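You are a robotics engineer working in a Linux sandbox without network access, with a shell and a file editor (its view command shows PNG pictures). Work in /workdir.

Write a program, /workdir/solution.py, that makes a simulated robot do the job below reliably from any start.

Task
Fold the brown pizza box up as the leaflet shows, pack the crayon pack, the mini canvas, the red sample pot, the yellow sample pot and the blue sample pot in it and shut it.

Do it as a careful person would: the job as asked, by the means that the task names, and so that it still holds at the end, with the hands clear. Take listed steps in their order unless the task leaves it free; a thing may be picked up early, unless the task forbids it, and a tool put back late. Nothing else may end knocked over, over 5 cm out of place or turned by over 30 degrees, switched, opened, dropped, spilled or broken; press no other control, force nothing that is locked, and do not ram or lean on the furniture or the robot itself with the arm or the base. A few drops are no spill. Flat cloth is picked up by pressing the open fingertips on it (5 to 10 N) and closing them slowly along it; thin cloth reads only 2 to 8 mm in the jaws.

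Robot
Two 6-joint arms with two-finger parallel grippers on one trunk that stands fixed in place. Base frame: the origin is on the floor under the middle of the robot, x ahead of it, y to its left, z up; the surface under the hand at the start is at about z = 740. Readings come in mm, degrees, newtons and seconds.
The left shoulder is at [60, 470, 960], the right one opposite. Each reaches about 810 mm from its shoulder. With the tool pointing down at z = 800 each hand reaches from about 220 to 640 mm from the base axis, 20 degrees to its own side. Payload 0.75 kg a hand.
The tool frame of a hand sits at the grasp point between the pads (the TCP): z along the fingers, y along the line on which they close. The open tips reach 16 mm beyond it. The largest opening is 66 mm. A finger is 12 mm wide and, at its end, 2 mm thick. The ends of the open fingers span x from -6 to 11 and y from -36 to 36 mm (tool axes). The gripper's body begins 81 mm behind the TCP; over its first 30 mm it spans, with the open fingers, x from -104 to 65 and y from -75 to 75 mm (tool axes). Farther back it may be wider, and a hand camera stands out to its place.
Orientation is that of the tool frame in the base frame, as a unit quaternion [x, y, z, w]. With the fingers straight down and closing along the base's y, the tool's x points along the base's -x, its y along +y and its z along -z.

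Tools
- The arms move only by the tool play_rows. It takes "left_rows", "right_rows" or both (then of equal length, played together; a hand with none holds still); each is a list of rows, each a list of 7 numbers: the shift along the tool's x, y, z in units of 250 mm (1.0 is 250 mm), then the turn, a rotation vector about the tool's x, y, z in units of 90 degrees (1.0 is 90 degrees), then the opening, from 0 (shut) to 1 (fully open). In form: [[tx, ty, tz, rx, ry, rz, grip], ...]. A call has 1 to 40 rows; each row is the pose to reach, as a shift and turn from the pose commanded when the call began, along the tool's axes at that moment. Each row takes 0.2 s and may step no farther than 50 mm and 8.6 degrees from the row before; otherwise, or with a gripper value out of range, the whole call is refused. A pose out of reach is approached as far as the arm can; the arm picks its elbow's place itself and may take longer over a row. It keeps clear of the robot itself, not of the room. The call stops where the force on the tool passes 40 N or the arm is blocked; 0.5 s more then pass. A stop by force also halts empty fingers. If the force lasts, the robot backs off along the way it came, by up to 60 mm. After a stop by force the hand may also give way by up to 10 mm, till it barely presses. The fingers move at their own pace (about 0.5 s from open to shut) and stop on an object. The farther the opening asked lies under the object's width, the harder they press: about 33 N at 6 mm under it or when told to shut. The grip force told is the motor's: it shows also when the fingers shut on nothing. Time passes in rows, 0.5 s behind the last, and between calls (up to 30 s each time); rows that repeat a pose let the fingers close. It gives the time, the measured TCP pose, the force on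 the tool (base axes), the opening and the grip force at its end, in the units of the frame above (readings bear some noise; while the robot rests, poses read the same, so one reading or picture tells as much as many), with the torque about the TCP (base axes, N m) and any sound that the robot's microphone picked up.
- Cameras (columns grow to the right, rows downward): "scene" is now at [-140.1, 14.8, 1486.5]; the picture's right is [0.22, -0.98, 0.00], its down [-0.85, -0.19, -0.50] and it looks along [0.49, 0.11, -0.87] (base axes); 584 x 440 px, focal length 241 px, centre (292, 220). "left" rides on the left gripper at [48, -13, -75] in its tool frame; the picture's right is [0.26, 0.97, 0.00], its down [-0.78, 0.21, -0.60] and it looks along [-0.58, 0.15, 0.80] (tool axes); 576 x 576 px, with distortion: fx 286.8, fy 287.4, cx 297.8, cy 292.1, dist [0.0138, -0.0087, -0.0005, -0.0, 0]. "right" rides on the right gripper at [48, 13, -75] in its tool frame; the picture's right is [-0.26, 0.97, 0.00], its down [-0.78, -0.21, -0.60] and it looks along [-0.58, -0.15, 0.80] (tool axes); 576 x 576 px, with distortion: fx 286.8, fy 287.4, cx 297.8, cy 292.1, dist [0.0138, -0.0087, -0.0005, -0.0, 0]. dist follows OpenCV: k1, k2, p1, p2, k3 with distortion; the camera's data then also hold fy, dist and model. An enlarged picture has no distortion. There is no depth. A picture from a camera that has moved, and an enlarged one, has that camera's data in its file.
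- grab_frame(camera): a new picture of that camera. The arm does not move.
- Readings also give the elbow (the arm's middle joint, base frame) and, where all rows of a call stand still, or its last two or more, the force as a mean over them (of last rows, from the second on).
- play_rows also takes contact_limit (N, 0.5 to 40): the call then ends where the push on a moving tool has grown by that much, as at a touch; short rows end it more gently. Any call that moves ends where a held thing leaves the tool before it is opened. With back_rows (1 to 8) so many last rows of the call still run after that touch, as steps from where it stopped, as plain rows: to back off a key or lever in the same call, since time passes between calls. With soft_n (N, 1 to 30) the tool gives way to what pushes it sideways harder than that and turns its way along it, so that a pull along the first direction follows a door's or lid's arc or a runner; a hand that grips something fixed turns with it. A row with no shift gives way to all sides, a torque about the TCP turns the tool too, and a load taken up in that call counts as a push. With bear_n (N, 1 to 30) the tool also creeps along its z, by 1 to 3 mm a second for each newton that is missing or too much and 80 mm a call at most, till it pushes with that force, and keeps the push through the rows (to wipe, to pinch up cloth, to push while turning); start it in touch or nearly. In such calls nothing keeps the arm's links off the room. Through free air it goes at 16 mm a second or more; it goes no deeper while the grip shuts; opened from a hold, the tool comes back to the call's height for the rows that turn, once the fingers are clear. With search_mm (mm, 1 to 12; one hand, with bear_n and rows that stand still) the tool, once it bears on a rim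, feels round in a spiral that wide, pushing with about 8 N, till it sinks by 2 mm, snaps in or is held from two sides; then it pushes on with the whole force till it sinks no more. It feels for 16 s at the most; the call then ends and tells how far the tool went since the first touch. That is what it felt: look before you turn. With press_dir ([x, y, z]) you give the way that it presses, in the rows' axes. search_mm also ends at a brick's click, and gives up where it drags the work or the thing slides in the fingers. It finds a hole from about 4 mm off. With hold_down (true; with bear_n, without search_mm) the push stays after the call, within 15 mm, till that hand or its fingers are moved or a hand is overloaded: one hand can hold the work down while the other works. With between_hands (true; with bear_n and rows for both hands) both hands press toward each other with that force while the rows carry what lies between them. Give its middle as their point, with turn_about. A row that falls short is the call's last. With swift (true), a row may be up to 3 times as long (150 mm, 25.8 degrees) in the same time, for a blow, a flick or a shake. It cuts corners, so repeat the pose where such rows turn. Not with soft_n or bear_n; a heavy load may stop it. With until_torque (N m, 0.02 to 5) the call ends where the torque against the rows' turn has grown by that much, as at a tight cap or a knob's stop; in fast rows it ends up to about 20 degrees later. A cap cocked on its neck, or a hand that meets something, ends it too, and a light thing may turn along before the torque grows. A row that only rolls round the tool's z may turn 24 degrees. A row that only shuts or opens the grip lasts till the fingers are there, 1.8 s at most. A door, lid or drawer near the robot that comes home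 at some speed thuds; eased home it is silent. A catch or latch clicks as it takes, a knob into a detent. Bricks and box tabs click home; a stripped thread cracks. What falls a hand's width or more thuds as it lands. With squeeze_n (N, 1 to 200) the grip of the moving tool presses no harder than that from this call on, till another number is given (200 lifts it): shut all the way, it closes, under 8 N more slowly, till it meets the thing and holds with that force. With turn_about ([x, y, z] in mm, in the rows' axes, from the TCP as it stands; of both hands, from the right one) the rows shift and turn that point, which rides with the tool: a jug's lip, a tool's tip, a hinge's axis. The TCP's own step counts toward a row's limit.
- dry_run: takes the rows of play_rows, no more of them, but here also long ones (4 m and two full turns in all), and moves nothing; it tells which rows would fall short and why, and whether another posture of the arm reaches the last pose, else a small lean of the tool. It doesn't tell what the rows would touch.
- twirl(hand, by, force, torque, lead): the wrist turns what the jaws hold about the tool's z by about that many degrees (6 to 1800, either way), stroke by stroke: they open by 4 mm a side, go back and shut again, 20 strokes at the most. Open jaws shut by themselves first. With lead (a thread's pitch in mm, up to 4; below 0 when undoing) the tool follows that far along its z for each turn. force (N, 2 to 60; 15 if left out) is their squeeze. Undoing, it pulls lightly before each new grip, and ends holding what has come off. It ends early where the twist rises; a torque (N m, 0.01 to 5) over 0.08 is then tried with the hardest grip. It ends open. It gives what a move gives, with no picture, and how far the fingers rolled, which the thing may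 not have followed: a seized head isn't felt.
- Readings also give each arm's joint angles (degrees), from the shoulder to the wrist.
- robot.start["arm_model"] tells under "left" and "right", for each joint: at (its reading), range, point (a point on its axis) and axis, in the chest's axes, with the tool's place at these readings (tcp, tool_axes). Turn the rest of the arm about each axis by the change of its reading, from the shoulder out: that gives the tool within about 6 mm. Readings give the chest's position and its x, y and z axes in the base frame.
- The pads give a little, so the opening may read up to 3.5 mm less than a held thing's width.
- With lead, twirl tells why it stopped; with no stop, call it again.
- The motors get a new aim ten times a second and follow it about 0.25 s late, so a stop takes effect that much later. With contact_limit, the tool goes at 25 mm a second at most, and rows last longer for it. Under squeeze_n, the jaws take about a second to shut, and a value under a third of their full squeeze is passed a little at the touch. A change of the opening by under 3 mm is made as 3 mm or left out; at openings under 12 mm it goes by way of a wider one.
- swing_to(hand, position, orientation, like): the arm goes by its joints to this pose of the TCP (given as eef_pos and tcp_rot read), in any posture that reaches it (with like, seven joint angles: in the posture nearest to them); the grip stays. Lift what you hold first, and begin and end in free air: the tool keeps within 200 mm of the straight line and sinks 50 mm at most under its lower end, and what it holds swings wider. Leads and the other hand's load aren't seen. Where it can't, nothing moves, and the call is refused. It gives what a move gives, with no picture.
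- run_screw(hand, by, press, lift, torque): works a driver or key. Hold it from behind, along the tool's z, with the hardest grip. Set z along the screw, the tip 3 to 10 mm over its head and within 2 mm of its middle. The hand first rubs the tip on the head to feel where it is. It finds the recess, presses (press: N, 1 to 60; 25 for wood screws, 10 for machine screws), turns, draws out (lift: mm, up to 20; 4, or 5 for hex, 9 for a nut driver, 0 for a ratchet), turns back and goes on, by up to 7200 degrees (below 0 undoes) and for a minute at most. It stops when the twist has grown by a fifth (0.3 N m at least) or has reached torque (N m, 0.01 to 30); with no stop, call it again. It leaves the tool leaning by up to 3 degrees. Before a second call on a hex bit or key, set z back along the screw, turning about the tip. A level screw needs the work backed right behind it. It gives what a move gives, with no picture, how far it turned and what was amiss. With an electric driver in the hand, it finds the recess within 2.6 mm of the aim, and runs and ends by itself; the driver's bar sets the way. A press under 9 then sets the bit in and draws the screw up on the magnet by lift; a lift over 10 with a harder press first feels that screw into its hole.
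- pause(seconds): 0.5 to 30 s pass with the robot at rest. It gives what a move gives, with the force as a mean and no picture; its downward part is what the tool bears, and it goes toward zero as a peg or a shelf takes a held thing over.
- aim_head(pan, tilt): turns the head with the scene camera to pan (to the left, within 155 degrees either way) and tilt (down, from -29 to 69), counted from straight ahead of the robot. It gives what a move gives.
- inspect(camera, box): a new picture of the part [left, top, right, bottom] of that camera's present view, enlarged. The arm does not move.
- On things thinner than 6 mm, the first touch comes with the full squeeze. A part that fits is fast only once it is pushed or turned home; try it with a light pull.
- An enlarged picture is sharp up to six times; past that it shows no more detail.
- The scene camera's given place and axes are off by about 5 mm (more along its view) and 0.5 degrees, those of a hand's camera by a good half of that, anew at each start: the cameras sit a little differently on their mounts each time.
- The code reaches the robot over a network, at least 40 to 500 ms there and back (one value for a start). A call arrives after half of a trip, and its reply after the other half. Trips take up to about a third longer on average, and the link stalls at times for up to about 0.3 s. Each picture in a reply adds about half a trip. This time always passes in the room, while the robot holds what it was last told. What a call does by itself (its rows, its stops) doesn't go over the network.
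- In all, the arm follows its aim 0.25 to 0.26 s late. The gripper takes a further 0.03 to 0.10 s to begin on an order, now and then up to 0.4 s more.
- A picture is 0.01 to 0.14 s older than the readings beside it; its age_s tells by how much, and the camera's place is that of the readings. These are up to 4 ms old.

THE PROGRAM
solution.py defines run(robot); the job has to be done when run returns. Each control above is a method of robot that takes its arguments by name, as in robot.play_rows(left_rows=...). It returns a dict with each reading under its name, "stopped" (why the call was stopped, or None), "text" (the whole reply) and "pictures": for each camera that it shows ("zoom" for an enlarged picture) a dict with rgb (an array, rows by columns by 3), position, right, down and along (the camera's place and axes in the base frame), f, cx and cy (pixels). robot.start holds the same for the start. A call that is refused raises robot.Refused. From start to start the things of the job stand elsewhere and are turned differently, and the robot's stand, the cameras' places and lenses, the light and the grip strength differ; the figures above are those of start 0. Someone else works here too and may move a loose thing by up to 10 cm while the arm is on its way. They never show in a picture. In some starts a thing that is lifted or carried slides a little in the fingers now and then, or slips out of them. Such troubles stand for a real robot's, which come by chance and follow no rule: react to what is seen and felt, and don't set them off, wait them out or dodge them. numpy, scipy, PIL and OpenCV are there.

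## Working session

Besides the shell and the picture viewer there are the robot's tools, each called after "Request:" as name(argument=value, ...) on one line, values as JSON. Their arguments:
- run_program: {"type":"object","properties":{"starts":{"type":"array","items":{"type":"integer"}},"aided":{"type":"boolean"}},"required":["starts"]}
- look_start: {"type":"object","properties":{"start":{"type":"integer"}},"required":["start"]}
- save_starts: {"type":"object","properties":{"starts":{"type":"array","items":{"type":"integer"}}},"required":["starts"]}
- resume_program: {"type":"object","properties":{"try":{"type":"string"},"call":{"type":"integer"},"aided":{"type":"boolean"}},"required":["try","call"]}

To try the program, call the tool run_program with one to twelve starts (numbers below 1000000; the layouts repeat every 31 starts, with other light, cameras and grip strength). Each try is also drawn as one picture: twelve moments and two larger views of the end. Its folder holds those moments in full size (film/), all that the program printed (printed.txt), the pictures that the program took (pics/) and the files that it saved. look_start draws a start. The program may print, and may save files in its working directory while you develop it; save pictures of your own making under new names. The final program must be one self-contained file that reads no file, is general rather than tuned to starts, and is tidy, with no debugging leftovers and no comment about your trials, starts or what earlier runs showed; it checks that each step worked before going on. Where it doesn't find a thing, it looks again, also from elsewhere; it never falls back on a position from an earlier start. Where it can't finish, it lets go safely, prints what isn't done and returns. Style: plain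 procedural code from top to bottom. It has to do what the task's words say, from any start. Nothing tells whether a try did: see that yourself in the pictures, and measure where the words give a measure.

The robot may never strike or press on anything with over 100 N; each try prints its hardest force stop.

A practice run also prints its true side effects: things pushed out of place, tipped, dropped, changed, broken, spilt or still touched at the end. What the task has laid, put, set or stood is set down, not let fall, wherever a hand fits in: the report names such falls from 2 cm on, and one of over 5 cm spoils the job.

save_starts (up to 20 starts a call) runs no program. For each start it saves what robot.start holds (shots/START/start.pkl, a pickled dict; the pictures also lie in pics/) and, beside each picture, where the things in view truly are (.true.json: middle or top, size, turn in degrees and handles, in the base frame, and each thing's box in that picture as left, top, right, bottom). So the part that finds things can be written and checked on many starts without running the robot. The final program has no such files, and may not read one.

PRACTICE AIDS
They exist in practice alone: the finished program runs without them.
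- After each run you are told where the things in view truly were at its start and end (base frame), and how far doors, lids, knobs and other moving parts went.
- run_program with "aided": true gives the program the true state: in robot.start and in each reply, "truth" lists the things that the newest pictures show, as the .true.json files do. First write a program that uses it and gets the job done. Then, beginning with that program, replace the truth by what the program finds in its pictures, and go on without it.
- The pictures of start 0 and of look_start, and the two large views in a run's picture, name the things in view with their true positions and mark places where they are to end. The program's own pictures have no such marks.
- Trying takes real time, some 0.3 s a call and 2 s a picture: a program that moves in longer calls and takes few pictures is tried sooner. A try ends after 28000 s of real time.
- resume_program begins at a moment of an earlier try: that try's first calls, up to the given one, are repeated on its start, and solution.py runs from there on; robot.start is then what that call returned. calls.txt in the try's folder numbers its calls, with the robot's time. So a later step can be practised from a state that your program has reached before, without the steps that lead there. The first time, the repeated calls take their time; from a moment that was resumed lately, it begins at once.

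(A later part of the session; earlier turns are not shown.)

Request:
run_program(starts=[65,68,72,76,77,78,79,87,90,91], aided=true)

```text
start 65: the program ran to its end; ended at 929 s after 397 calls; force stops 1, the hardest at 43 N; side effects: none; picture: runs/086_start65/film.png
truly, at the start (base frame, mm): brown pizza box middle [381.0, 171.0, 741.0], turned 9.0 degrees; crayon pack middle [404.0, -132.0, 748.0], turned -93.0 degrees; brown pizza box inside top [381.0, 172.0, 742.0], turned 9.0 degrees; mini canvas middle [262.0, -110.0, 748.0], turned 91.0 degrees; red sample pot middle [404.0, -192.0, 749.0], turned -1.0 degrees; yellow sample pot middle [517.0, -152.0, 749.0], turned -113.0 degrees; blue sample pot middle [529.0, -8.0, 749.0], turned -5.0 degrees; brown pizza box front wall middle [401.0, 52.0, 741.0], turned to -0.0 degrees (shut 90.0, open 0.0); brown pizza box left side middle [266.0, 152.0, 741.0], turned to 0.0 degrees (shut 90.0, open 0.0); brown pizza box left front ear middle [286.0, 32.0, 741.0], turned to -0.0 degrees (shut 90.0, open 0.0); brown pizza box wall top middle [405.0, 24.0, 741.0], turned to -0.0 degrees (shut 90.0, open 0.0); brown pizza box inner wall middle [410.0, -4.0, 741.0], turned to -0.0 degrees (shut 90.0, open 0.0); brown pizza box right side middle [497.0, 190.0, 741.0], turned to 0.0 degrees (shut 90.0, open 0.0); brown pizza box right front ear middle [516.0, 70.0, 741.0], turned to -0.0 degrees (shut 90.0, open 0.0); brown pizza box back wall middle [361.0, 290.0, 741.0], turned to -0.0 degrees (shut 90.0, open 0.0); brown pizza box left back ear middle [246.0, 270.0, 741.0], turned to 0.0 degrees (shut 90.0, open 0.0)
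truly, at the end (base frame, mm): brown pizza box middle [394.0, 47.0, 741.0], turned 0.0 degrees; crayon pack middle [262.0, -190.0, 748.0], turned -90.0 degrees; brown pizza box inside top [394.0, 48.0, 742.0], turned 0.0 degrees; mini canvas middle [589.0, -168.0, 748.0], turned -25.0 degrees; red sample pot middle [430.0, -193.0, 749.0], turned -16.0 degrees; yellow sample pot middle [501.0, -193.0, 749.0], turned -114.0 degrees; blue sample pot middle [530.0, -8.0, 749.0], turned -4.0 degrees; brown pizza box wall top middle [394.0, -46.0, 793.0], turned to 90.1 degrees (shut 90.0, open 0.0); brown pizza box inner wall middle [394.0, -43.0, 767.0], turned to 89.2 degrees (shut 90.0, open 0.0); brown pizza box front wall middle [394.0, -48.0, 767.0], turned to 89.5 degrees (shut 90.0, open 0.0); brown pizza box left side middle [302.0, 47.0, 767.0], turned to 89.2 degrees (shut 90.0, open 0.0); brown pizza box right side middle [485.0, 47.0, 767.0], turned to 89.2 degrees (shut 90.0, open 0.0); brown pizza box left front ear middle [332.0, -45.0, 767.0], turned to 89.6 degrees (shut 90.0, open 0.0); brown pizza box right back ear middle [458.0, 140.0, 767.0], turned to 89.0 degrees (shut 90.0, open 0.0); brown pizza box left back ear middle [330.0, 141.0, 767.0], turned to 87.2 degrees (shut 90.0, open 0.0); brown pizza box back wall middle [394.0, 168.0, 741.0], turned to 0.0 degrees (shut 90.0, open 0.0)
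truly, parts that move: brown pizza box front wall turns from 90 (shut) to 0 (open) degrees: -0 at the start, -0 to 92.3 on the way, 89.5 at the end; brown pizza box left side turns from 90 (shut) to 0 (open) degrees: 0 at the start, 0 to 148.1 on the way, 89.2 at the end; brown pizza box left front ear turns from 90 (shut) to 0 (open) degrees: -0 at the start, -24.9 to 156.2 on the way, 89.6 at the end; brown pizza box wall top turns from 90 (shut) to 0 (open) degrees: -0 at the start, -0 to 102.3 on the way, 90.1 at the end; brown pizza box inner wall turns from 90 (shut) to 0 (open) degrees: -0 at the start, -0 to 106.2 on the way, 89.2 at the end; brown pizza box right side turns from 90 (shut) to 0 (open) degrees: 0 at the start, 0 to 146.6 on the way, 89.2 at the end; brown pizza box right front ear turns from 90 (shut) to 0 (open) degrees: -0 at the start, -20 to 155.8 on the way, 89.6 at the end; brown pizza box back wall turns from 90 (shut) to 0 (open) degrees: -0 at the start, -0 to 0.2 on the way, 0 at the end
Not done: the lid's far wing does not stand

start 68: the program ran to its end; ended at 479 s after 204 calls; force stops 0; side effects: none; picture: runs/086_start68/film.png
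truly, at the start (base frame, mm): brown pizza box middle [326.0, 185.0, 741.0], turned 16.0 degrees; crayon pack middle [372.0, -111.0, 748.0], turned -163.0 degrees; brown pizza box inside top [326.0, 186.0, 742.0], turned 16.0 degrees; mini canvas middle [264.0, -134.0, 748.0], turned -96.0 degrees; red sample pot middle [470.0, -132.0, 749.0], turned 112.0 degrees; yellow sample pot middle [479.0, -55.0, 749.0], turned 118.0 degrees; blue sample pot middle [604.0, -63.0, 749.0], turned 13.0 degrees; brown pizza box left side middle [214.0, 152.0, 741.0], turned to 0.0 degrees (shut 90.0, open 0.0); brown pizza box inner wall middle [376.0, 15.0, 741.0], turned to -0.0 degrees (shut 90.0, open 0.0); brown pizza box left front ear middle [249.0, 36.0, 741.0], turned to -0.0 degrees (shut 90.0, open 0.0); brown pizza box front wall middle [360.0, 69.0, 741.0], turned to -0.0 degrees (shut 90.0, open 0.0); brown pizza box wall top middle [369.0, 42.0, 741.0], turned to -0.0 degrees (shut 90.0, open 0.0); brown pizza box left back ear middle [180.0, 267.0, 741.0], turned to 0.0 degrees (shut 90.0, open 0.0); brown pizza box back wall middle [292.0, 301.0, 741.0], turned to -0.0 degrees (shut 90.0, open 0.0); brown pizza box right side middle [439.0, 218.0, 741.0], turned to 0.0 degrees (shut 90.0, open 0.0); brown pizza box right front ear middle [473.0, 102.0, 741.0], turned to -0.0 degrees (shut 90.0, open 0.0)
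truly, at the end (base frame, mm): brown pizza box middle [397.0, 75.0, 741.0], turned -3.0 degrees; crayon pack middle [395.0, -192.0, 748.0], turned 90.0 degrees; brown pizza box inside top [397.0, 76.0, 742.0], turned -3.0 degrees; mini canvas middle [265.0, -140.0, 748.0], turned -103.0 degrees; red sample pot middle [486.0, -133.0, 749.0], turned 113.0 degrees; blue sample pot middle [604.0, -63.0, 749.0], turned 13.0 degrees; brown pizza box lid flap middle [417.0, 425.0, 741.0], turned to 0.1 degrees (shut 90.0, open 0.0); brown pizza box left lid wing middle [302.0, 322.0, 741.0], turned to 0.2 degrees (shut 90.0, open 0.0); brown pizza box lid middle [410.0, 312.0, 741.0], turned to 0.0 degrees (shut 90.0, open 0.0); brown pizza box right lid wing middle [519.0, 310.0, 741.0], turned to 0.3 degrees (shut 90.0, open 0.0); brown pizza box left back ear middle [336.0, 170.0, 769.0], turned to 90.8 degrees (shut 90.0, open 0.0); brown pizza box back wall middle [404.0, 195.0, 741.0], turned to -0.0 degrees (shut 90.0, open 0.0); brown pizza box right back ear middle [472.0, 163.0, 772.0], turned to 88.9 degrees (shut 90.0, open 0.0); box leaflet middle [655.0, 199.0, 873.0], turned -92.0 degrees; brown pizza box left side middle [304.0, 80.0, 767.0], turned to 84.8 degrees (shut 90.0, open 0.0); brown pizza box right side middle [493.0, 69.0, 766.0], turned to 77.2 degrees (shut 90.0, open 0.0)
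truly, parts that move: brown pizza box left side turns from 90 (shut) to 0 (open) degrees: 0 at the start, 0 to 147.5 on the way, 84.8 at the end; brown pizza box inner wall turns from 90 (shut) to 0 (open) degrees: -0 at the start, -0 to -0 on the way, -0 at the end; brown pizza box left front ear turns from 90 (shut) to 0 (open) degrees: -0 at the start, -23.2 to -0 on the way, -8.6 at the end; brown pizza box front wall turns from 90 (shut) to 0 (open) degrees: -0 at the start, -0 to -0 on the way, 0 at the end; brown pizza box wall top turns from 90 (shut) to 0 (open) degrees: -0 at the start, -0 to -0 on the way, 0 at the end; brown pizza box left back ear turns from 90 (shut) to 0 (open) degrees: 0 at the start, -23.1 to 153.3 on the way, 90.8 at the end; brown pizza box back wall turns from 90 (shut) to 0 (open) degrees: -0 at the start, -0 to 0.1 on the way, -0 at the end; brown pizza box right side turns from 90 (shut) to 0 (open) degrees: 0 at the start, 0 to 147.6 on the way, 77.2 at the end
Not done: the yellow sample pot is not to be seen

start 72: the program ran to its end; ended at 1306 s after 578 calls; force stops 0; side effects: none; picture: runs/086_start72/film.png
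truly, at the start (base frame, mm): brown pizza box middle [375.0, 28.0, 741.0], turned 10.0 degrees; crayon pack middle [380.0, -281.0, 748.0], turned 127.0 degrees; brown pizza box inside top [375.0, 30.0, 742.0], turned 10.0 degrees; mini canvas middle [257.0, -254.0, 748.0], turned 27.0 degrees; red sample pot middle [595.0, -252.0, 749.0], turned 168.0 degrees; yellow sample pot middle [503.0, -207.0, 749.0], turned 92.0 degrees; blue sample pot middle [487.0, -301.0, 749.0], turned -124.0 degrees; brown pizza box left side middle [260.0, 8.0, 741.0], turned to 0.0 degrees (shut 90.0, open 0.0); brown pizza box front wall middle [396.0, -91.0, 741.0], turned to -0.0 degrees (shut 90.0, open 0.0); brown pizza box wall top middle [401.0, -118.0, 741.0], turned to -0.0 degrees (shut 90.0, open 0.0); brown pizza box left front ear middle [281.0, -111.0, 741.0], turned to -0.0 degrees (shut 90.0, open 0.0); brown pizza box right side middle [491.0, 48.0, 741.0], turned to 0.0 degrees (shut 90.0, open 0.0); brown pizza box back wall middle [355.0, 147.0, 741.0], turned to -0.0 degrees (shut 90.0, open 0.0); brown pizza box inner wall middle [405.0, -146.0, 741.0], turned to -0.0 degrees (shut 90.0, open 0.0); brown pizza box left back ear middle [240.0, 127.0, 741.0], turned to 0.0 degrees (shut 90.0, open 0.0); brown pizza box right front ear middle [511.0, -71.0, 741.0], turned to -0.0 degrees (shut 90.0, open 0.0)
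truly, at the end (base frame, mm): brown pizza box wall top middle [355.0, -138.0, 793.0], turned to 90.4 degrees (shut 90.0, open 0.0); brown pizza box front wall middle [355.0, -140.0, 767.0], turned to 89.5 degrees (shut 90.0, open 0.0); brown pizza box inner wall middle [356.0, -135.0, 767.0], turned to 88.8 degrees (shut 90.0, open 0.0); brown pizza box lid flap middle [356.0, -132.0, 765.0], turned to 86.7 degrees (shut 90.0, open 0.0)
truly, parts that move: brown pizza box left side turns from 90 (shut) to 0 (open) degrees: 0 at the start, 0 to 150.1 on the way, 89.5 at the end; brown pizza box front wall turns from 90 (shut) to 0 (open) degrees: -0 at the start, -0 to 90.5 on the way, 89.5 at the end; brown pizza box wall top turns from 90 (shut) to 0 (open) degrees: -0 at the start, -0 to 102 on the way, 90.4 at the end; brown pizza box left front ear turns from 90 (shut) to 0 (open) degrees: -0 at the start, -27.7 to 154.8 on the way, 89.6 at the end; brown pizza box right side turns from 90 (shut) to 0 (open) degrees: 0 at the start, 0 to 148.6 on the way, 89.4 at the end; brown pizza box back wall turns from 90 (shut) to 0 (open) degrees: -0 at the start, -0.2 to 90.5 on the way, 88.6 at the end; brown pizza box inner wall turns from 90 (shut) to 0 (open) degrees: -0 at the start, -0 to 106.7 on the way, 88.8 at the end; brown pizza box left back ear turns from 90 (shut) to 0 (open) degrees: 0 at the start, -27.7 to 155.2 on the way, 89.8 at the end

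start 76: the program ran to its end; ended at 1418 s after 597 calls; force stops 0; side effects: none; picture: runs/086_start76/film.png
truly, at the start (base frame, mm): brown pizza box middle [400.0, 37.0, 741.0], turned 28.0 degrees; crayon pack middle [456.0, -271.0, 748.0], turned -80.0 degrees; brown pizza box inside top [400.0, 39.0, 742.0], turned 28.0 degrees; mini canvas middle [311.0, -304.0, 748.0], turned -123.0 degrees; red sample pot middle [675.0, -299.0, 749.0], turned -125.0 degrees; yellow sample pot middle [592.0, -170.0, 749.0], turned 163.0 degrees; blue sample pot middle [393.0, -346.0, 749.0], turned 19.0 degrees; brown pizza box left side middle [296.0, -17.0, 741.0], turned to 0.0 degrees (shut 90.0, open 0.0); brown pizza box back wall middle [344.0, 144.0, 741.0], turned to -0.0 degrees (shut 90.0, open 0.0); brown pizza box left back ear middle [241.0, 89.0, 741.0], turned to 0.0 degrees (shut 90.0, open 0.0); brown pizza box right side middle [504.0, 92.0, 741.0], turned to 0.0 degrees (shut 90.0, open 0.0); brown pizza box front wall middle [456.0, -69.0, 741.0], turned to -0.0 degrees (shut 90.0, open 0.0); brown pizza box left front ear middle [353.0, -124.0, 741.0], turned to -0.0 degrees (shut 90.0, open 0.0); brown pizza box right back ear middle [448.0, 198.0, 741.0], turned to 0.0 degrees (shut 90.0, open 0.0); brown pizza box wall top middle [469.0, -95.0, 741.0], turned to -0.0 degrees (shut 90.0, open 0.0); brown pizza box lid middle [290.0, 248.0, 741.0], turned to -0.0 degrees (shut 90.0, open 0.0)
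truly, at the end (base frame, mm): brown pizza box middle [384.0, -45.0, 741.0], turned 2.0 degrees; brown pizza box wall top middle [387.0, -137.0, 793.0], turned to 89.7 degrees (shut 90.0, open 0.0); brown pizza box left front ear middle [325.0, -139.0, 767.0], turned to 89.6 degrees (shut 90.0, open 0.0); brown pizza box front wall middle [387.0, -139.0, 767.0], turned to 89.5 degrees (shut 90.0, open 0.0); brown pizza box inner wall middle [387.0, -134.0, 767.0], turned to 89.5 degrees (shut 90.0, open 0.0); brown pizza box lid flap middle [387.0, -132.0, 765.0], turned to 87.8 degrees (shut 90.0, open 0.0)
truly, parts that move: brown pizza box left side turns from 90 (shut) to 0 (open) degrees: 0 at the start, 0 to 147.9 on the way, 89.2 at the end; brown pizza box back wall turns from 90 (shut) to 0 (open) degrees: -0 at the start, -0.2 to 90.5 on the way, 89.6 at the end; brown pizza box left back ear turns from 90 (shut) to 0 (open) degrees: 0 at the start, -24.2 to 154.6 on the way, 89.6 at the end; brown pizza box right side turns from 90 (shut) to 0 (open) degrees: 0 at the start, 0 to 147.4 on the way, 89.3 at the end; brown pizza box front wall turns from 90 (shut) to 0 (open) degrees: -0 at the start, -0 to 90.8 on the way, 89.5 at the end; brown pizza box left front ear turns from 90 (shut) to 0 (open) degrees: -0 at the start, -24.2 to 153.9 on the way, 89.6 at the end; brown pizza box right back ear turns from 90 (shut) to 0 (open) degrees: 0 at the start, -22.3 to 155.4 on the way, 89.7 at the end; brown pizza box wall top turns from 90 (shut) to 0 (open) degrees: -0 at the start, -0 to 102.5 on the way, 89.7 at the end

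start 77: the program ran to its end; ended at 1292 s after 625 calls; force stops 1, the hardest at 40 N; side effects: none; picture: runs/086_start77/film.png
truly, at the start (base frame, mm): brown pizza box middle [365.0, 155.0, 741.0], turned 22.0 degrees; crayon pack middle [576.0, -143.0, 748.0], turned 129.0 degrees; brown pizza box inside top [364.0, 157.0, 742.0], turned 22.0 degrees; mini canvas middle [443.0, -193.0, 748.0], turned 126.0 degrees; red sample pot middle [389.0, -282.0, 749.0], turned -45.0 degrees; yellow sample pot middle [623.0, -243.0, 749.0], turned 155.0 degrees; blue sample pot middle [326.0, -141.0, 749.0], turned -154.0 degrees; brown pizza box front wall middle [410.0, 44.0, 741.0], turned to -0.0 degrees (shut 90.0, open 0.0); brown pizza box left front ear middle [302.0, -1.0, 741.0], turned to -0.0 degrees (shut 90.0, open 0.0); brown pizza box wall top middle [421.0, 17.0, 741.0], turned to -0.0 degrees (shut 90.0, open 0.0); brown pizza box left side middle [256.0, 111.0, 741.0], turned to 0.0 degrees (shut 90.0, open 0.0); brown pizza box inner wall middle [432.0, -9.0, 741.0], turned to -0.0 degrees (shut 90.0, open 0.0); brown pizza box right front ear middle [519.0, 87.0, 741.0], turned to -0.0 degrees (shut 90.0, open 0.0); brown pizza box right side middle [473.0, 200.0, 741.0], turned to -0.0 degrees (shut 90.0, open 0.0); brown pizza box back wall middle [319.0, 267.0, 741.0], turned to -0.0 degrees (shut 90.0, open 0.0); brown pizza box left back ear middle [212.0, 223.0, 741.0], turned to 0.0 degrees (shut 90.0, open 0.0)
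truly, at the end (base frame, mm): brown pizza box middle [380.0, -52.0, 741.0], turned -1.0 degrees; crayon pack middle [660.0, -115.0, 748.0], turned 123.0 degrees; brown pizza box inside top [380.0, -51.0, 742.0], turned -1.0 degrees; mini canvas middle [345.0, -12.0, 750.0], turned -91.0 degrees; red sample pot middle [431.0, -93.0, 751.0], turned -75.0 degrees; yellow sample pot middle [433.0, -42.0, 751.0], turned 113.0 degrees; blue sample pot middle [409.0, -2.0, 751.0], turned 116.0 degrees; brown pizza box right back ear middle [444.0, 40.0, 767.0], turned to 89.6 degrees (shut 90.0, open 0.0); brown pizza box right side middle [471.0, -53.0, 767.0], turned to 89.3 degrees (shut 90.0, open 0.0); brown pizza box back wall middle [381.0, 66.0, 752.0], turned to 25.9 degrees (shut 90.0, open 0.0); brown pizza box left back ear middle [317.0, 40.0, 767.0], turned to 91.1 degrees (shut 90.0, open 0.0); brown pizza box wall top middle [379.0, -145.0, 793.0], turned to 90.1 degrees (shut 90.0, open 0.0); brown pizza box left side middle [288.0, -51.0, 767.0], turned to 89.3 degrees (shut 90.0, open 0.0); brown pizza box right lid wing middle [468.0, 166.0, 822.0], turned to 95.7 degrees (shut 90.0, open 0.0); brown pizza box inner wall middle [379.0, -142.0, 767.0], turned to 89.1 degrees (shut 90.0, open 0.0); brown pizza box right front ear middle [441.0, -145.0, 767.0], turned to 89.6 degrees (shut 90.0, open 0.0)
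truly, parts that move: brown pizza box front wall turns from 90 (shut) to 0 (open) degrees: -0 at the start, -0 to 91.9 on the way, 89.5 at the end; brown pizza box left front ear turns from 90 (shut) to 0 (open) degrees: -0 at the start, -20.4 to 157.2 on the way, 89.6 at the end; brown pizza box wall top turns from 90 (shut) to 0 (open) degrees: -0 at the start, -0 to 102.3 on the way, 90.1 at the end; brown pizza box left side turns from 90 (shut) to 0 (open) degrees: 0 at the start, 0 to 146.6 on the way, 89.3 at the end; brown pizza box inner wall turns from 90 (shut) to 0 (open) degrees: -0 at the start, -0 to 96.7 on the way, 89.1 at the end; brown pizza box right front ear turns from 90 (shut) to 0 (open) degrees: -0 at the start, -24.6 to 156.4 on the way, 89.6 at the end; brown pizza box right side turns from 90 (shut) to 0 (open) degrees: -0 at the start, -0 to 148.3 on the way, 89.3 at the end; brown pizza box back wall turns from 90 (shut) to 0 (open) degrees: -0 at the start, -0.2 to 26.1 on the way, 25.9 at the end
Not done: not all things are packed

start 78: the program ran to its end; ended at 1591 s after 615 calls; force stops 1, the hardest at 43 N; side effects: none; picture: runs/086_start78/film.png
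truly, at the start (base frame, mm): brown pizza box middle [284.0, 23.0, 741.0], turned -3.0 degrees; crayon pack middle [385.0, -260.0, 748.0], turned 129.0 degrees; brown pizza box inside top [284.0, 24.0, 742.0], turned -3.0 degrees; mini canvas middle [271.0, -312.0, 748.0], turned 114.0 degrees; red sample pot middle [657.0, -239.0, 749.0], turned 88.0 degrees; yellow sample pot middle [476.0, -219.0, 749.0], turned -150.0 degrees; blue sample pot middle [556.0, -282.0, 749.0], turned 95.0 degrees; brown pizza box right side middle [401.0, 17.0, 741.0], turned to 0.0 degrees (shut 90.0, open 0.0); brown pizza box right back ear middle [406.0, 137.0, 741.0], turned to 0.0 degrees (shut 90.0, open 0.0); brown pizza box right front ear middle [395.0, -104.0, 741.0], turned to -0.0 degrees (shut 90.0, open 0.0); brown pizza box back wall middle [290.0, 143.0, 741.0], turned to -0.0 degrees (shut 90.0, open 0.0); box leaflet middle [597.0, 68.0, 873.0], turned -87.0 degrees; brown pizza box front wall middle [278.0, -98.0, 741.0], turned to -0.0 degrees (shut 90.0, open 0.0); brown pizza box wall top middle [277.0, -126.0, 741.0], turned to -0.0 degrees (shut 90.0, open 0.0); brown pizza box inner wall middle [275.0, -154.0, 741.0], turned to -0.0 degrees (shut 90.0, open 0.0); brown pizza box right lid wing middle [404.0, 259.0, 741.0], turned to 0.0 degrees (shut 90.0, open 0.0)
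truly, at the end (base frame, mm): brown pizza box wall top middle [357.0, -155.0, 793.0], turned to 91.6 degrees (shut 90.0, open 0.0); brown pizza box front wall middle [357.0, -158.0, 767.0], turned to 89.5 degrees (shut 90.0, open 0.0); brown pizza box inner wall middle [358.0, -152.0, 767.0], turned to 87.6 degrees (shut 90.0, open 0.0); brown pizza box lid flap middle [358.0, -149.0, 765.0], turned to 85.8 degrees (shut 90.0, open 0.0); brown pizza box lid middle [366.0, -58.0, 790.0], turned to 94.1 degrees (shut 90.0, open 0.0)
truly, parts that move: brown pizza box right side turns from 90 (shut) to 0 (open) degrees: 0 at the start, 0 to 146.7 on the way, 89.5 at the end; brown pizza box right back ear turns from 90 (shut) to 0 (open) degrees: 0 at the start, -20.2 to 155.8 on the way, 89.5 at the end; brown pizza box right front ear turns from 90 (shut) to 0 (open) degrees: -0 at the start, -20.2 to 155.5 on the way, 89.6 at the end; brown pizza box back wall turns from 90 (shut) to 0 (open) degrees: -0 at the start, -0.2 to 90.5 on the way, 87.8 at the end; brown pizza box front wall turns from 90 (shut) to 0 (open) degrees: -0 at the start, -0 to 91.1 on the way, 89.5 at the end; brown pizza box wall top turns from 90 (shut) to 0 (open) degrees: -0 at the start, -0 to 102.7 on the way, 91.6 at the end; brown pizza box inner wall turns from 90 (shut) to 0 (open) degrees: -0 at the start, -0 to 94.1 on the way, 87.6 at the end; brown pizza box right lid wing turns from 90 (shut) to 0 (open) degrees: 0 at the start, 0 to 168.1 on the way, 97.4 at the end

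start 79: the program ran to its end; ended at 1378 s after 547 calls; force stops 0; side effects: none; picture: runs/086_start79/film.png
truly, at the start (base frame, mm): brown pizza box middle [401.0, 60.0, 741.0], turned 17.0 degrees; crayon pack middle [524.0, -239.0, 748.0], turned 91.0 degrees; brown pizza box inside top [401.0, 61.0, 742.0], turned 17.0 degrees; mini canvas middle [290.0, -157.0, 748.0], turned -53.0 degrees; red sample pot middle [421.0, -241.0, 749.0], turned 120.0 degrees; yellow sample pot middle [324.0, -281.0, 749.0], turned 170.0 degrees; blue sample pot middle [623.0, -156.0, 749.0], turned 57.0 degrees; brown pizza box left side middle [289.0, 26.0, 741.0], turned to 0.0 degrees (shut 90.0, open 0.0); brown pizza box back wall middle [366.0, 175.0, 741.0], turned to -0.0 degrees (shut 90.0, open 0.0); brown pizza box left back ear middle [255.0, 141.0, 741.0], turned to 0.0 degrees (shut 90.0, open 0.0); brown pizza box front wall middle [436.0, -56.0, 741.0], turned to -0.0 degrees (shut 90.0, open 0.0); brown pizza box right side middle [513.0, 94.0, 741.0], turned to 0.0 degrees (shut 90.0, open 0.0); brown pizza box left front ear middle [325.0, -90.0, 741.0], turned to -0.0 degrees (shut 90.0, open 0.0); brown pizza box right back ear middle [478.0, 208.0, 741.0], turned to 0.0 degrees (shut 90.0, open 0.0); brown pizza box wall top middle [444.0, -83.0, 741.0], turned to -0.0 degrees (shut 90.0, open 0.0); brown pizza box lid middle [332.0, 287.0, 741.0], turned to 0.0 degrees (shut 90.0, open 0.0)
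truly, at the end (base frame, mm): brown pizza box middle [395.0, -55.0, 741.0], turned -2.0 degrees; brown pizza box wall top middle [392.0, -147.0, 793.0], turned to 90.1 degrees (shut 90.0, open 0.0); brown pizza box left front ear middle [330.0, -145.0, 767.0], turned to 89.6 degrees (shut 90.0, open 0.0); brown pizza box front wall middle [392.0, -150.0, 767.0], turned to 89.5 degrees (shut 90.0, open 0.0); brown pizza box inner wall middle [392.0, -144.0, 767.0], turned to 89.1 degrees (shut 90.0, open 0.0); brown pizza box lid flap middle [392.0, -141.0, 765.0], turned to 86.0 degrees (shut 90.0, open 0.0)
truly, parts that move: brown pizza box left side turns from 90 (shut) to 0 (open) degrees: 0 at the start, 0 to 147.1 on the way, 89.2 at the end; brown pizza box back wall turns from 90 (shut) to 0 (open) degrees: -0 at the start, -0.2 to 90.5 on the way, 88 at the end; brown pizza box left back ear turns from 90 (shut) to 0 (open) degrees: 0 at the start, -22.2 to 155 on the way, 90.6 at the end; brown pizza box front wall turns from 90 (shut) to 0 (open) degrees: -0 at the start, -0 to 91.4 on the way, 89.5 at the end; brown pizza box right side turns from 90 (shut) to 0 (open) degrees: 0 at the start, 0 to 148.1 on the way, 89.2 at the end; brown pizza box left front ear turns from 90 (shut) to 0 (open) degrees: -0 at the start, -22.2 to 154.9 on the way, 89.6 at the end; brown pizza box right back ear turns from 90 (shut) to 0 (open) degrees: 0 at the start, -24.2 to 154.6 on the way, 89.5 at the end; brown pizza box wall top turns from 90 (shut) to 0 (open) degrees: -0 at the start, -0 to 102.4 on the way, 90.1 at the end

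start 87: the program ran to its end; ended at 978 s after 427 calls; force stops 0; side effects: none; picture: runs/086_start87/film.png
truly, at the start (base frame, mm): brown pizza box middle [461.0, 178.0, 741.0], turned -11.0 degrees; crayon pack middle [504.0, -158.0, 748.0], turned 171.0 degrees; brown pizza box inside top [461.0, 179.0, 742.0], turned -11.0 degrees; mini canvas middle [364.0, -174.0, 748.0], turned -1.0 degrees; red sample pot middle [661.0, -232.0, 749.0], turned 152.0 degrees; yellow sample pot middle [567.0, -44.0, 749.0], turned 163.0 degrees; blue sample pot middle [629.0, -145.0, 749.0], turned 60.0 degrees; brown pizza box left front ear middle [323.0, 81.0, 741.0], turned to -0.0 degrees (shut 90.0, open 0.0); brown pizza box left side middle [346.0, 200.0, 741.0], turned to 0.0 degrees (shut 90.0, open 0.0); brown pizza box front wall middle [438.0, 59.0, 741.0], turned to -0.0 degrees (shut 90.0, open 0.0); brown pizza box wall top middle [432.0, 31.0, 741.0], turned to -0.0 degrees (shut 90.0, open 0.0); brown pizza box inner wall middle [427.0, 4.0, 741.0], turned to -0.0 degrees (shut 90.0, open 0.0); brown pizza box left back ear middle [369.0, 318.0, 741.0], turned to 0.0 degrees (shut 90.0, open 0.0); brown pizza box back wall middle [483.0, 296.0, 741.0], turned to -0.0 degrees (shut 90.0, open 0.0); brown pizza box right front ear middle [552.0, 36.0, 741.0], turned to -0.0 degrees (shut 90.0, open 0.0); brown pizza box right side middle [575.0, 156.0, 741.0], turned to 0.0 degrees (shut 90.0, open 0.0)
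truly, at the end (base frame, mm): brown pizza box middle [407.0, 27.0, 741.0], turned -8.0 degrees; crayon pack middle [528.0, -207.0, 748.0], turned 119.0 degrees; brown pizza box inside top [408.0, 28.0, 742.0], turned -8.0 degrees; mini canvas middle [335.0, -242.0, 748.0], turned -90.0 degrees; red sample pot middle [661.0, -232.0, 749.0], turned 152.0 degrees; yellow sample pot middle [567.0, -44.0, 749.0], turned 163.0 degrees; blue sample pot middle [629.0, -145.0, 749.0], turned 60.0 degrees; brown pizza box front wall middle [390.0, -92.0, 741.0], turned to 0.0 degrees (shut 90.0, open 0.0); brown pizza box wall top middle [386.0, -120.0, 741.0], turned to -0.0 degrees (shut 90.0, open 0.0); brown pizza box left back ear middle [354.0, 126.0, 771.0], turned to 94.7 degrees (shut 90.0, open 0.0); brown pizza box left front ear middle [294.0, -79.0, 766.0], turned to -2.7 degrees (shut 90.0, open 0.0); brown pizza box right front ear middle [485.0, -107.0, 766.0], turned to -6.1 degrees (shut 90.0, open 0.0); brown pizza box inner wall middle [381.0, -148.0, 741.0], turned to -0.0 degrees (shut 90.0, open 0.0); brown pizza box left side middle [313.0, 41.0, 767.0], turned to 81.1 degrees (shut 90.0, open 0.0); brown pizza box right side middle [500.0, 13.0, 767.0], turned to 84.9 degrees (shut 90.0, open 0.0); brown pizza box back wall middle [425.0, 147.0, 741.0], turned to -0.0 degrees (shut 90.0, open 0.0)
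truly, parts that move: brown pizza box left front ear turns from 90 (shut) to 0 (open) degrees: -0 at the start, -16.5 to -0 on the way, -2.7 at the end; brown pizza box left side turns from 90 (shut) to 0 (open) degrees: 0 at the start, 0 to 145.3 on the way, 81.1 at the end; brown pizza box front wall turns from 90 (shut) to 0 (open) degrees: -0 at the start, -0.1 to 0.8 on the way, 0 at the end; brown pizza box wall top turns from 90 (shut) to 0 (open) degrees: -0 at the start, -0 to -0 on the way, -0 at the end; brown pizza box inner wall turns from 90 (shut) to 0 (open) degrees: -0 at the start, -0 to 0.1 on the way, -0 at the end; brown pizza box left back ear turns from 90 (shut) to 0 (open) degrees: 0 at the start, -16.4 to 158 on the way, 94.7 at the end; brown pizza box back wall turns from 90 (shut) to 0 (open) degrees: -0 at the start, -0.1 to 0.1 on the way, -0 at the end; brown pizza box right front ear turns from 90 (shut) to 0 (open) degrees: -0 at the start, -21.1 to 0.1 on the way, -6.1 at the end
Not done: the near back ear is not folded in

start 90: the program ran to its end; ended at 1372 s after 628 calls; force stops 2, the hardest at 45 N; side effects: none; picture: runs/086_start90/film.png
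truly, at the start (base frame, mm): brown pizza box middle [434.0, 345.0, 741.0], turned 17.0 degrees; crayon pack middle [485.0, 63.0, 748.0], turned -17.0 degrees; brown pizza box inside top [433.0, 346.0, 742.0], turned 17.0 degrees; mini canvas middle [357.0, 38.0, 748.0], turned -98.0 degrees; red sample pot middle [308.0, 128.0, 749.0], turned -136.0 degrees; yellow sample pot middle [637.0, 149.0, 749.0], turned 134.0 degrees; blue sample pot middle [445.0, -34.0, 749.0], turned -5.0 degrees; brown pizza box left side middle [322.0, 311.0, 741.0], turned to 0.0 degrees (shut 90.0, open 0.0); brown pizza box left back ear middle [287.0, 426.0, 741.0], turned to 0.0 degrees (shut 90.0, open 0.0); brown pizza box left front ear middle [357.0, 195.0, 741.0], turned to -0.0 degrees (shut 90.0, open 0.0); brown pizza box back wall middle [399.0, 461.0, 741.0], turned to -0.0 degrees (shut 90.0, open 0.0); brown pizza box front wall middle [469.0, 229.0, 741.0], turned to -0.0 degrees (shut 90.0, open 0.0); brown pizza box wall top middle [477.0, 202.0, 741.0], turned to -0.0 degrees (shut 90.0, open 0.0); brown pizza box right side middle [546.0, 379.0, 741.0], turned to 0.0 degrees (shut 90.0, open 0.0); brown pizza box inner wall middle [485.0, 176.0, 741.0], turned to -0.0 degrees (shut 90.0, open 0.0); brown pizza box right back ear middle [511.0, 494.0, 741.0], turned to 0.0 degrees (shut 90.0, open 0.0)
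truly, at the end (base frame, mm): brown pizza box middle [320.0, 104.0, 741.0], turned -14.0 degrees; crayon pack middle [571.0, 643.0, 748.0], turned 143.0 degrees; brown pizza box inside top [321.0, 105.0, 742.0], turned -14.0 degrees; mini canvas middle [488.0, 680.0, 748.0], turned 115.0 degrees; red sample pot middle [260.0, 751.0, 749.0], turned -76.0 degrees; yellow sample pot middle [637.0, 149.0, 749.0], turned 134.0 degrees; blue sample pot middle [574.0, 547.0, 749.0], turned 55.0 degrees; brown pizza box inner wall middle [294.0, 0.0, 801.0], turned to 67.5 degrees (shut 90.0, open 0.0); brown pizza box wall top middle [289.0, -19.0, 784.0], turned to 25.3 degrees (shut 90.0, open 0.0); brown pizza box front wall middle [293.0, -3.0, 762.0], turned to 52.0 degrees (shut 90.0, open 0.0); brown pizza box left front ear middle [237.0, 31.0, 768.0], turned to 91.1 degrees (shut 90.0, open 0.0); brown pizza box right back ear middle [406.0, 178.0, 769.0], turned to 88.8 degrees (shut 90.0, open 0.0); brown pizza box left back ear middle [281.0, 210.0, 768.0], turned to 88.7 degrees (shut 90.0, open 0.0); brown pizza box back wall middle [350.0, 221.0, 741.0], turned to -0.0 degrees (shut 90.0, open 0.0); brown pizza box right side middle [410.0, 81.0, 767.0], turned to 86.2 degrees (shut 90.0, open 0.0); brown pizza box left side middle [231.0, 127.0, 767.0], turned to 88.0 degrees (shut 90.0, open 0.0)
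truly, parts that move: brown pizza box left side turns from 90 (shut) to 0 (open) degrees: 0 at the start, 0 to 149.4 on the way, 88 at the end; brown pizza box left back ear turns from 90 (shut) to 0 (open) degrees: 0 at the start, -27.7 to 155.2 on the way, 88.7 at the end; brown pizza box left front ear turns from 90 (shut) to 0 (open) degrees: -0 at the start, -27.7 to 163.1 on the way, 91.1 at the end; brown pizza box back wall turns from 90 (shut) to 0 (open) degrees: -0 at the start, -0 to 13.2 on the way, -0 at the end; brown pizza box front wall turns from 90 (shut) to 0 (open) degrees: -0 at the start, -0 to 92.4 on the way, 52 at the end; brown pizza box wall top turns from 90 (shut) to 0 (open) degrees: -0 at the start, -0.1 to 99 on the way, 25.3 at the end; brown pizza box right side turns from 90 (shut) to 0 (open) degrees: 0 at the start, 0 to 147.5 on the way, 86.2 at the end; brown pizza box inner wall turns from 90 (shut) to 0 (open) degrees: -0 at the start, -0.1 to 119.7 on the way, 67.5 at the end
Not done: the front wall is not locked

start 91: the program ran to its end; ended at 1739 s after 719 calls; force stops 1, the hardest at 41 N; side effects: none; picture: runs/086_start91/film.png
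truly, at the start (base frame, mm): brown pizza box middle [360.0, 97.0, 741.0], turned 10.0 degrees; crayon pack middle [325.0, -194.0, 748.0], turned -25.0 degrees; brown pizza box inside top [360.0, 98.0, 742.0], turned 10.0 degrees; mini canvas middle [221.0, -218.0, 748.0], turned 12.0 degrees; red sample pot middle [438.0, -147.0, 749.0], turned -39.0 degrees; yellow sample pot middle [532.0, -188.0, 749.0], turned -93.0 degrees; blue sample pot middle [503.0, -130.0, 749.0], turned -21.0 degrees; brown pizza box left side middle [245.0, 76.0, 741.0], turned to 0.0 degrees (shut 90.0, open 0.0); brown pizza box left front ear middle [267.0, -44.0, 741.0], turned to -0.0 degrees (shut 90.0, open 0.0); brown pizza box front wall middle [382.0, -22.0, 741.0], turned to -0.0 degrees (shut 90.0, open 0.0); brown pizza box wall top middle [387.0, -50.0, 741.0], turned to -0.0 degrees (shut 90.0, open 0.0); brown pizza box inner wall middle [392.0, -77.0, 741.0], turned to -0.0 degrees (shut 90.0, open 0.0); brown pizza box left back ear middle [224.0, 194.0, 741.0], turned to 0.0 degrees (shut 90.0, open 0.0); brown pizza box back wall middle [338.0, 216.0, 741.0], turned to -0.0 degrees (shut 90.0, open 0.0); brown pizza box right side middle [475.0, 118.0, 741.0], turned to 0.0 degrees (shut 90.0, open 0.0); brown pizza box right front ear middle [497.0, -2.0, 741.0], turned to -0.0 degrees (shut 90.0, open 0.0)
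truly, at the end (base frame, mm): brown pizza box middle [354.0, -42.0, 741.0], turned -8.0 degrees; crayon pack middle [323.0, -73.0, 750.0], turned -98.0 degrees; brown pizza box inside top [355.0, -40.0, 742.0], turned -8.0 degrees; mini canvas middle [252.0, -216.0, 748.0], turned 11.0 degrees; red sample pot middle [401.0, -91.0, 751.0], turned -129.0 degrees; yellow sample pot middle [408.0, -41.0, 751.0], turned -139.0 degrees; blue sample pot middle [392.0, 5.0, 751.0], turned -155.0 degrees; brown pizza box wall top middle [341.0, -133.0, 793.0], turned to 90.0 degrees (shut 90.0, open 0.0); brown pizza box front wall middle [341.0, -136.0, 767.0], turned to 89.5 degrees (shut 90.0, open 0.0); brown pizza box inner wall middle [342.0, -130.0, 767.0], turned to 89.2 degrees (shut 90.0, open 0.0); brown pizza box left side middle [264.0, -29.0, 767.0], turned to 89.6 degrees (shut 90.0, open 0.0); brown pizza box right side middle [445.0, -55.0, 767.0], turned to 89.5 degrees (shut 90.0, open 0.0); brown pizza box left back ear middle [305.0, 58.0, 767.0], turned to 91.1 degrees (shut 90.0, open 0.0); brown pizza box right back ear middle [431.0, 41.0, 767.0], turned to 89.4 degrees (shut 90.0, open 0.0); brown pizza box back wall middle [371.0, 75.0, 753.0], turned to 27.2 degrees (shut 90.0, open 0.0); brown pizza box lid flap middle [399.0, 262.0, 865.0], turned to 58.6 degrees (shut 90.0, open 0.0)
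truly, parts that move: brown pizza box left side turns from 90 (shut) to 0 (open) degrees: 0 at the start, 0 to 149.7 on the way, 89.6 at the end; brown pizza box left front ear turns from 90 (shut) to 0 (open) degrees: -0 at the start, -27.7 to 155.7 on the way, 89.6 at the end; brown pizza box front wall turns from 90 (shut) to 0 (open) degrees: -0 at the start, -0 to 91.1 on the way, 89.5 at the end; brown pizza box wall top turns from 90 (shut) to 0 (open) degrees: -0 at the start, -0 to 102.3 on the way, 90 at the end; brown pizza box inner wall turns from 90 (shut) to 0 (open) degrees: -0 at the start, -0 to 107 on the way, 89.2 at the end; brown pizza box left back ear turns from 90 (shut) to 0 (open) degrees: 0 at the start, -27.7 to 154.3 on the way, 91.1 at the end; brown pizza box back wall turns from 90 (shut) to 0 (open) degrees: -0 at the start, -0.2 to 27.2 on the way, 27.2 at the end; brown pizza box right side turns from 90 (shut) to 0 (open) degrees: 0 at the start, 0 to 150 on the way, 89.5 at the end
Not done: not all things are packed
```

```bash
cd /workdir; ls; wc -l src/*; python3 sum.py 086 | cut -c1-260 | head -120
```

```text
build.sh
dev
last.sh
lg.sh
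mk.sh
mock.sh
old
pics
res.sh
runs
sheet.py
shots
solution.py
src
start0
stats.py
sub.py
sum.py
tr.sh
  158 src/a_base.py
  148 src/b_move.py
  408 src/c_see.py
  108 src/d_things.py
   57 src/dbg.py
  139 src/e_clear.py
  165 src/f_look.py
  388 src/g_fold.py
  254 src/h_carry.py
  237 src/i_plan.py
   86 src/j_main.py
 2148 total
65 ['929s', 'GAVE'] lid  takes 4 drags 1 {'far side': 2}
     odd {'back wall': 0.0, 'lid flap': 0.0, 'lid': -0.0, 'left lid wing': 0.3, 'right lid wing': 0.1}
     #47 STOP stopped in row 17 (right hand): the force on the tool passed its limit at 43 N (the readings ar
     #49 HITCH far side stopped in row 17 (right hand): the force on the tool passed its limit at 43 N (the r
     #80 slide crayon pack right [401.0 -128.0 267.5] [-15.0 0.0 0.0]
     #119 stray
     #119 stray
     #119 HITCH near side the box has been moved
     #326 STOP stopped in row 3 (right hand): the held thing left the tool; the commanded pose is now the meas
     #358 HITCH far wing there is no clear way for the left hand
68 ['479s', 'GAVE'] lid  takes 1 drags 1 {}
     odd {'left side': 84.8, 'inner wall': -0.0, 'left front ear': -8.6, 'front wall': 0.0, 'wall top': 0.0, 'back wall': -0.0, 'right side': 77.2, 'right front ear': -8.5, 'lid flap': 0.1, 'right lid wing': 0.3, 'lid': 0.0, 'left lid wing': 0.2}
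     #184 slide yellow sample pot right [480.6 -60.4 0.0] [0.0 -15.0 0.0]
     #205 GAVE UP the yellow sample pot is not to be seen
72 ['1305s', 'DONE'] lid 96.5/93.3 takes 8 drags 3 {'pack': 6}
     odd {'right lid wing': 97.6}
76 ['1418s', 'DONE'] lid 94.1/92.3 takes 6 drags 3 {'near wing': 5, 'pack': 6}
     #309 STOP stopped in row 3 (right hand): the held thing left the tool; the commanded pose is now the meas
     #312 STOP stopped in row 3 (right hand): the held thing left the tool; the commanded pose is now the meas
77 ['1202s', 'GAVE'] lid  takes 7 drags 4 {'far back ear': 2, 'pack': 24}
     odd {'back wall': 25.9, 'lid flap': 59.3, 'right lid wing': 95.7, 'lid': -1.5}
     #163 STOP stopped in row 17 (right hand): the force on the tool passed its limit at 40 N (the readings ar
     #165 HITCH far back ear stopped in row 17 (right hand): the force on the tool passed its limit at 40 N (t
     #309 STOP stopped in row 3 (right hand): the held thing left the tool; the commanded pose is now the meas
     #312 STOP stopped in row 3 (right hand): the held thing left the tool; the commanded pose is now the meas
     #470 HITCH pack the crayon pack is not in the fingers
     #553 HITCH pack the crayon pack cannot be packed
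     #557 HITCH pack the crayon pack cannot be packed
     #561 HITCH pack the crayon pack cannot be packed
78 ['1590s', 'DONE'] lid 96.4/94.1 takes 8 drags 5 {'far side': 2, 'pack': 6}
     odd {'right lid wing': 97.4}
     #61 STOP stopped in row 17 (right hand): the force on the tool passed its limit at 43 N (the readings ar
     #63 HITCH far side stopped in row 17 (right hand): the force on the tool passed its limit at 43 N (the r
     #337 STOP stopped in row 3 (right hand): the held thing left the tool; the commanded pose is now the meas
     #385 stray
     #387 stray
     #389 stray
79 ['1377s', 'DONE'] lid 95.9/93.9 takes 7 drags 2 {'front': 2, 'pack': 6}
     odd {'right lid wing': 98.3}
87 ['968s', 'GAVE'] lid  takes 2 drags 3 {'far side': 2, 'near side': 5, 'far back ear': 2, 'near back ear': 8}
     odd {'left front ear': -2.7, 'left side': 81.1, 'front wall': 0.0, 'wall top': -0.0, 'inner wall': -0.0, 'left back ear': 94.7, 'back wall': 0.0, 'right front ear': -6.1, 'right side': 85.0, 'left lid wing': 0.3, 'lid flap': 0.0, 'lid': -0.0, 'right lid w
     #426 GAVE UP the near back ear is not folded in
90 ['1367s', 'GAVE'] lid  takes 6 drags 5 {'near side': 2, 'front': 2, 'roll': 8}
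     odd {'back wall': -0.0, 'front wall': 52.0, 'wall top': 25.3, 'inner wall': 67.5, 'left lid wing': 0.2, 'lid': -0.1, 'lid flap': 0.7, 'right lid wing': 0.2}
     #134 slide mini canvas right [260.5 -18.6 0.0] [15.0 0.0 0.0]
     #405 stray
     #436 STOP stopped in row 2 (left hand): the force on the tool passed its limit at 40 N (the readings are 
     #438 HITCH roll stopped in row 2 (left hand): the force on the tool passed its limit at 40 N (the reading
     #441 stray
     #441 stray
     #442 stray
     #442 stray
91 ['1687s', 'GAVE'] lid  takes 6 drags 5 {'far side': 2, 'near side': 2, 'near wing': 3, 'pack': 24}
     odd {'back wall': 27.2, 'lid flap': 58.6, 'lid': -1.5, 'right lid wing': 97.2}
     #53 STOP stopped in row 17 (right hand): the force on the tool passed its limit at 41 N (the readings ar
     #55 HITCH far side stopped in row 17 (right hand): the force on the tool passed its limit at 41 N (the r
     #400 stray
     #402 stray
     #404 stray
     #602 slide mini canvas right [223.6 -216.5 13.2] [45.0 0.0 0.0]
     #613 slide mini canvas right [234.7 -215.4 12.5] [30.0 0.0 0.0]
     #624 slide mini canvas right [239.6 -214.8 13.2] [15.0 0.0 0.0]
far side 12.0: 16 16 17 15 27 17 15 0 16 17; far side 14.0: 0; far wing 11.5: 26 27 27 27 17 13; flap 11.5: 26 27 31 31 12 32; front 8.5: 15 18; front 11.0: 18 15 15 15 17 0 7 18; near side 10.0: 5; near side 12.0: 26; near side 12.5: 27 24 19 29 25 26 23 0 2 
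```

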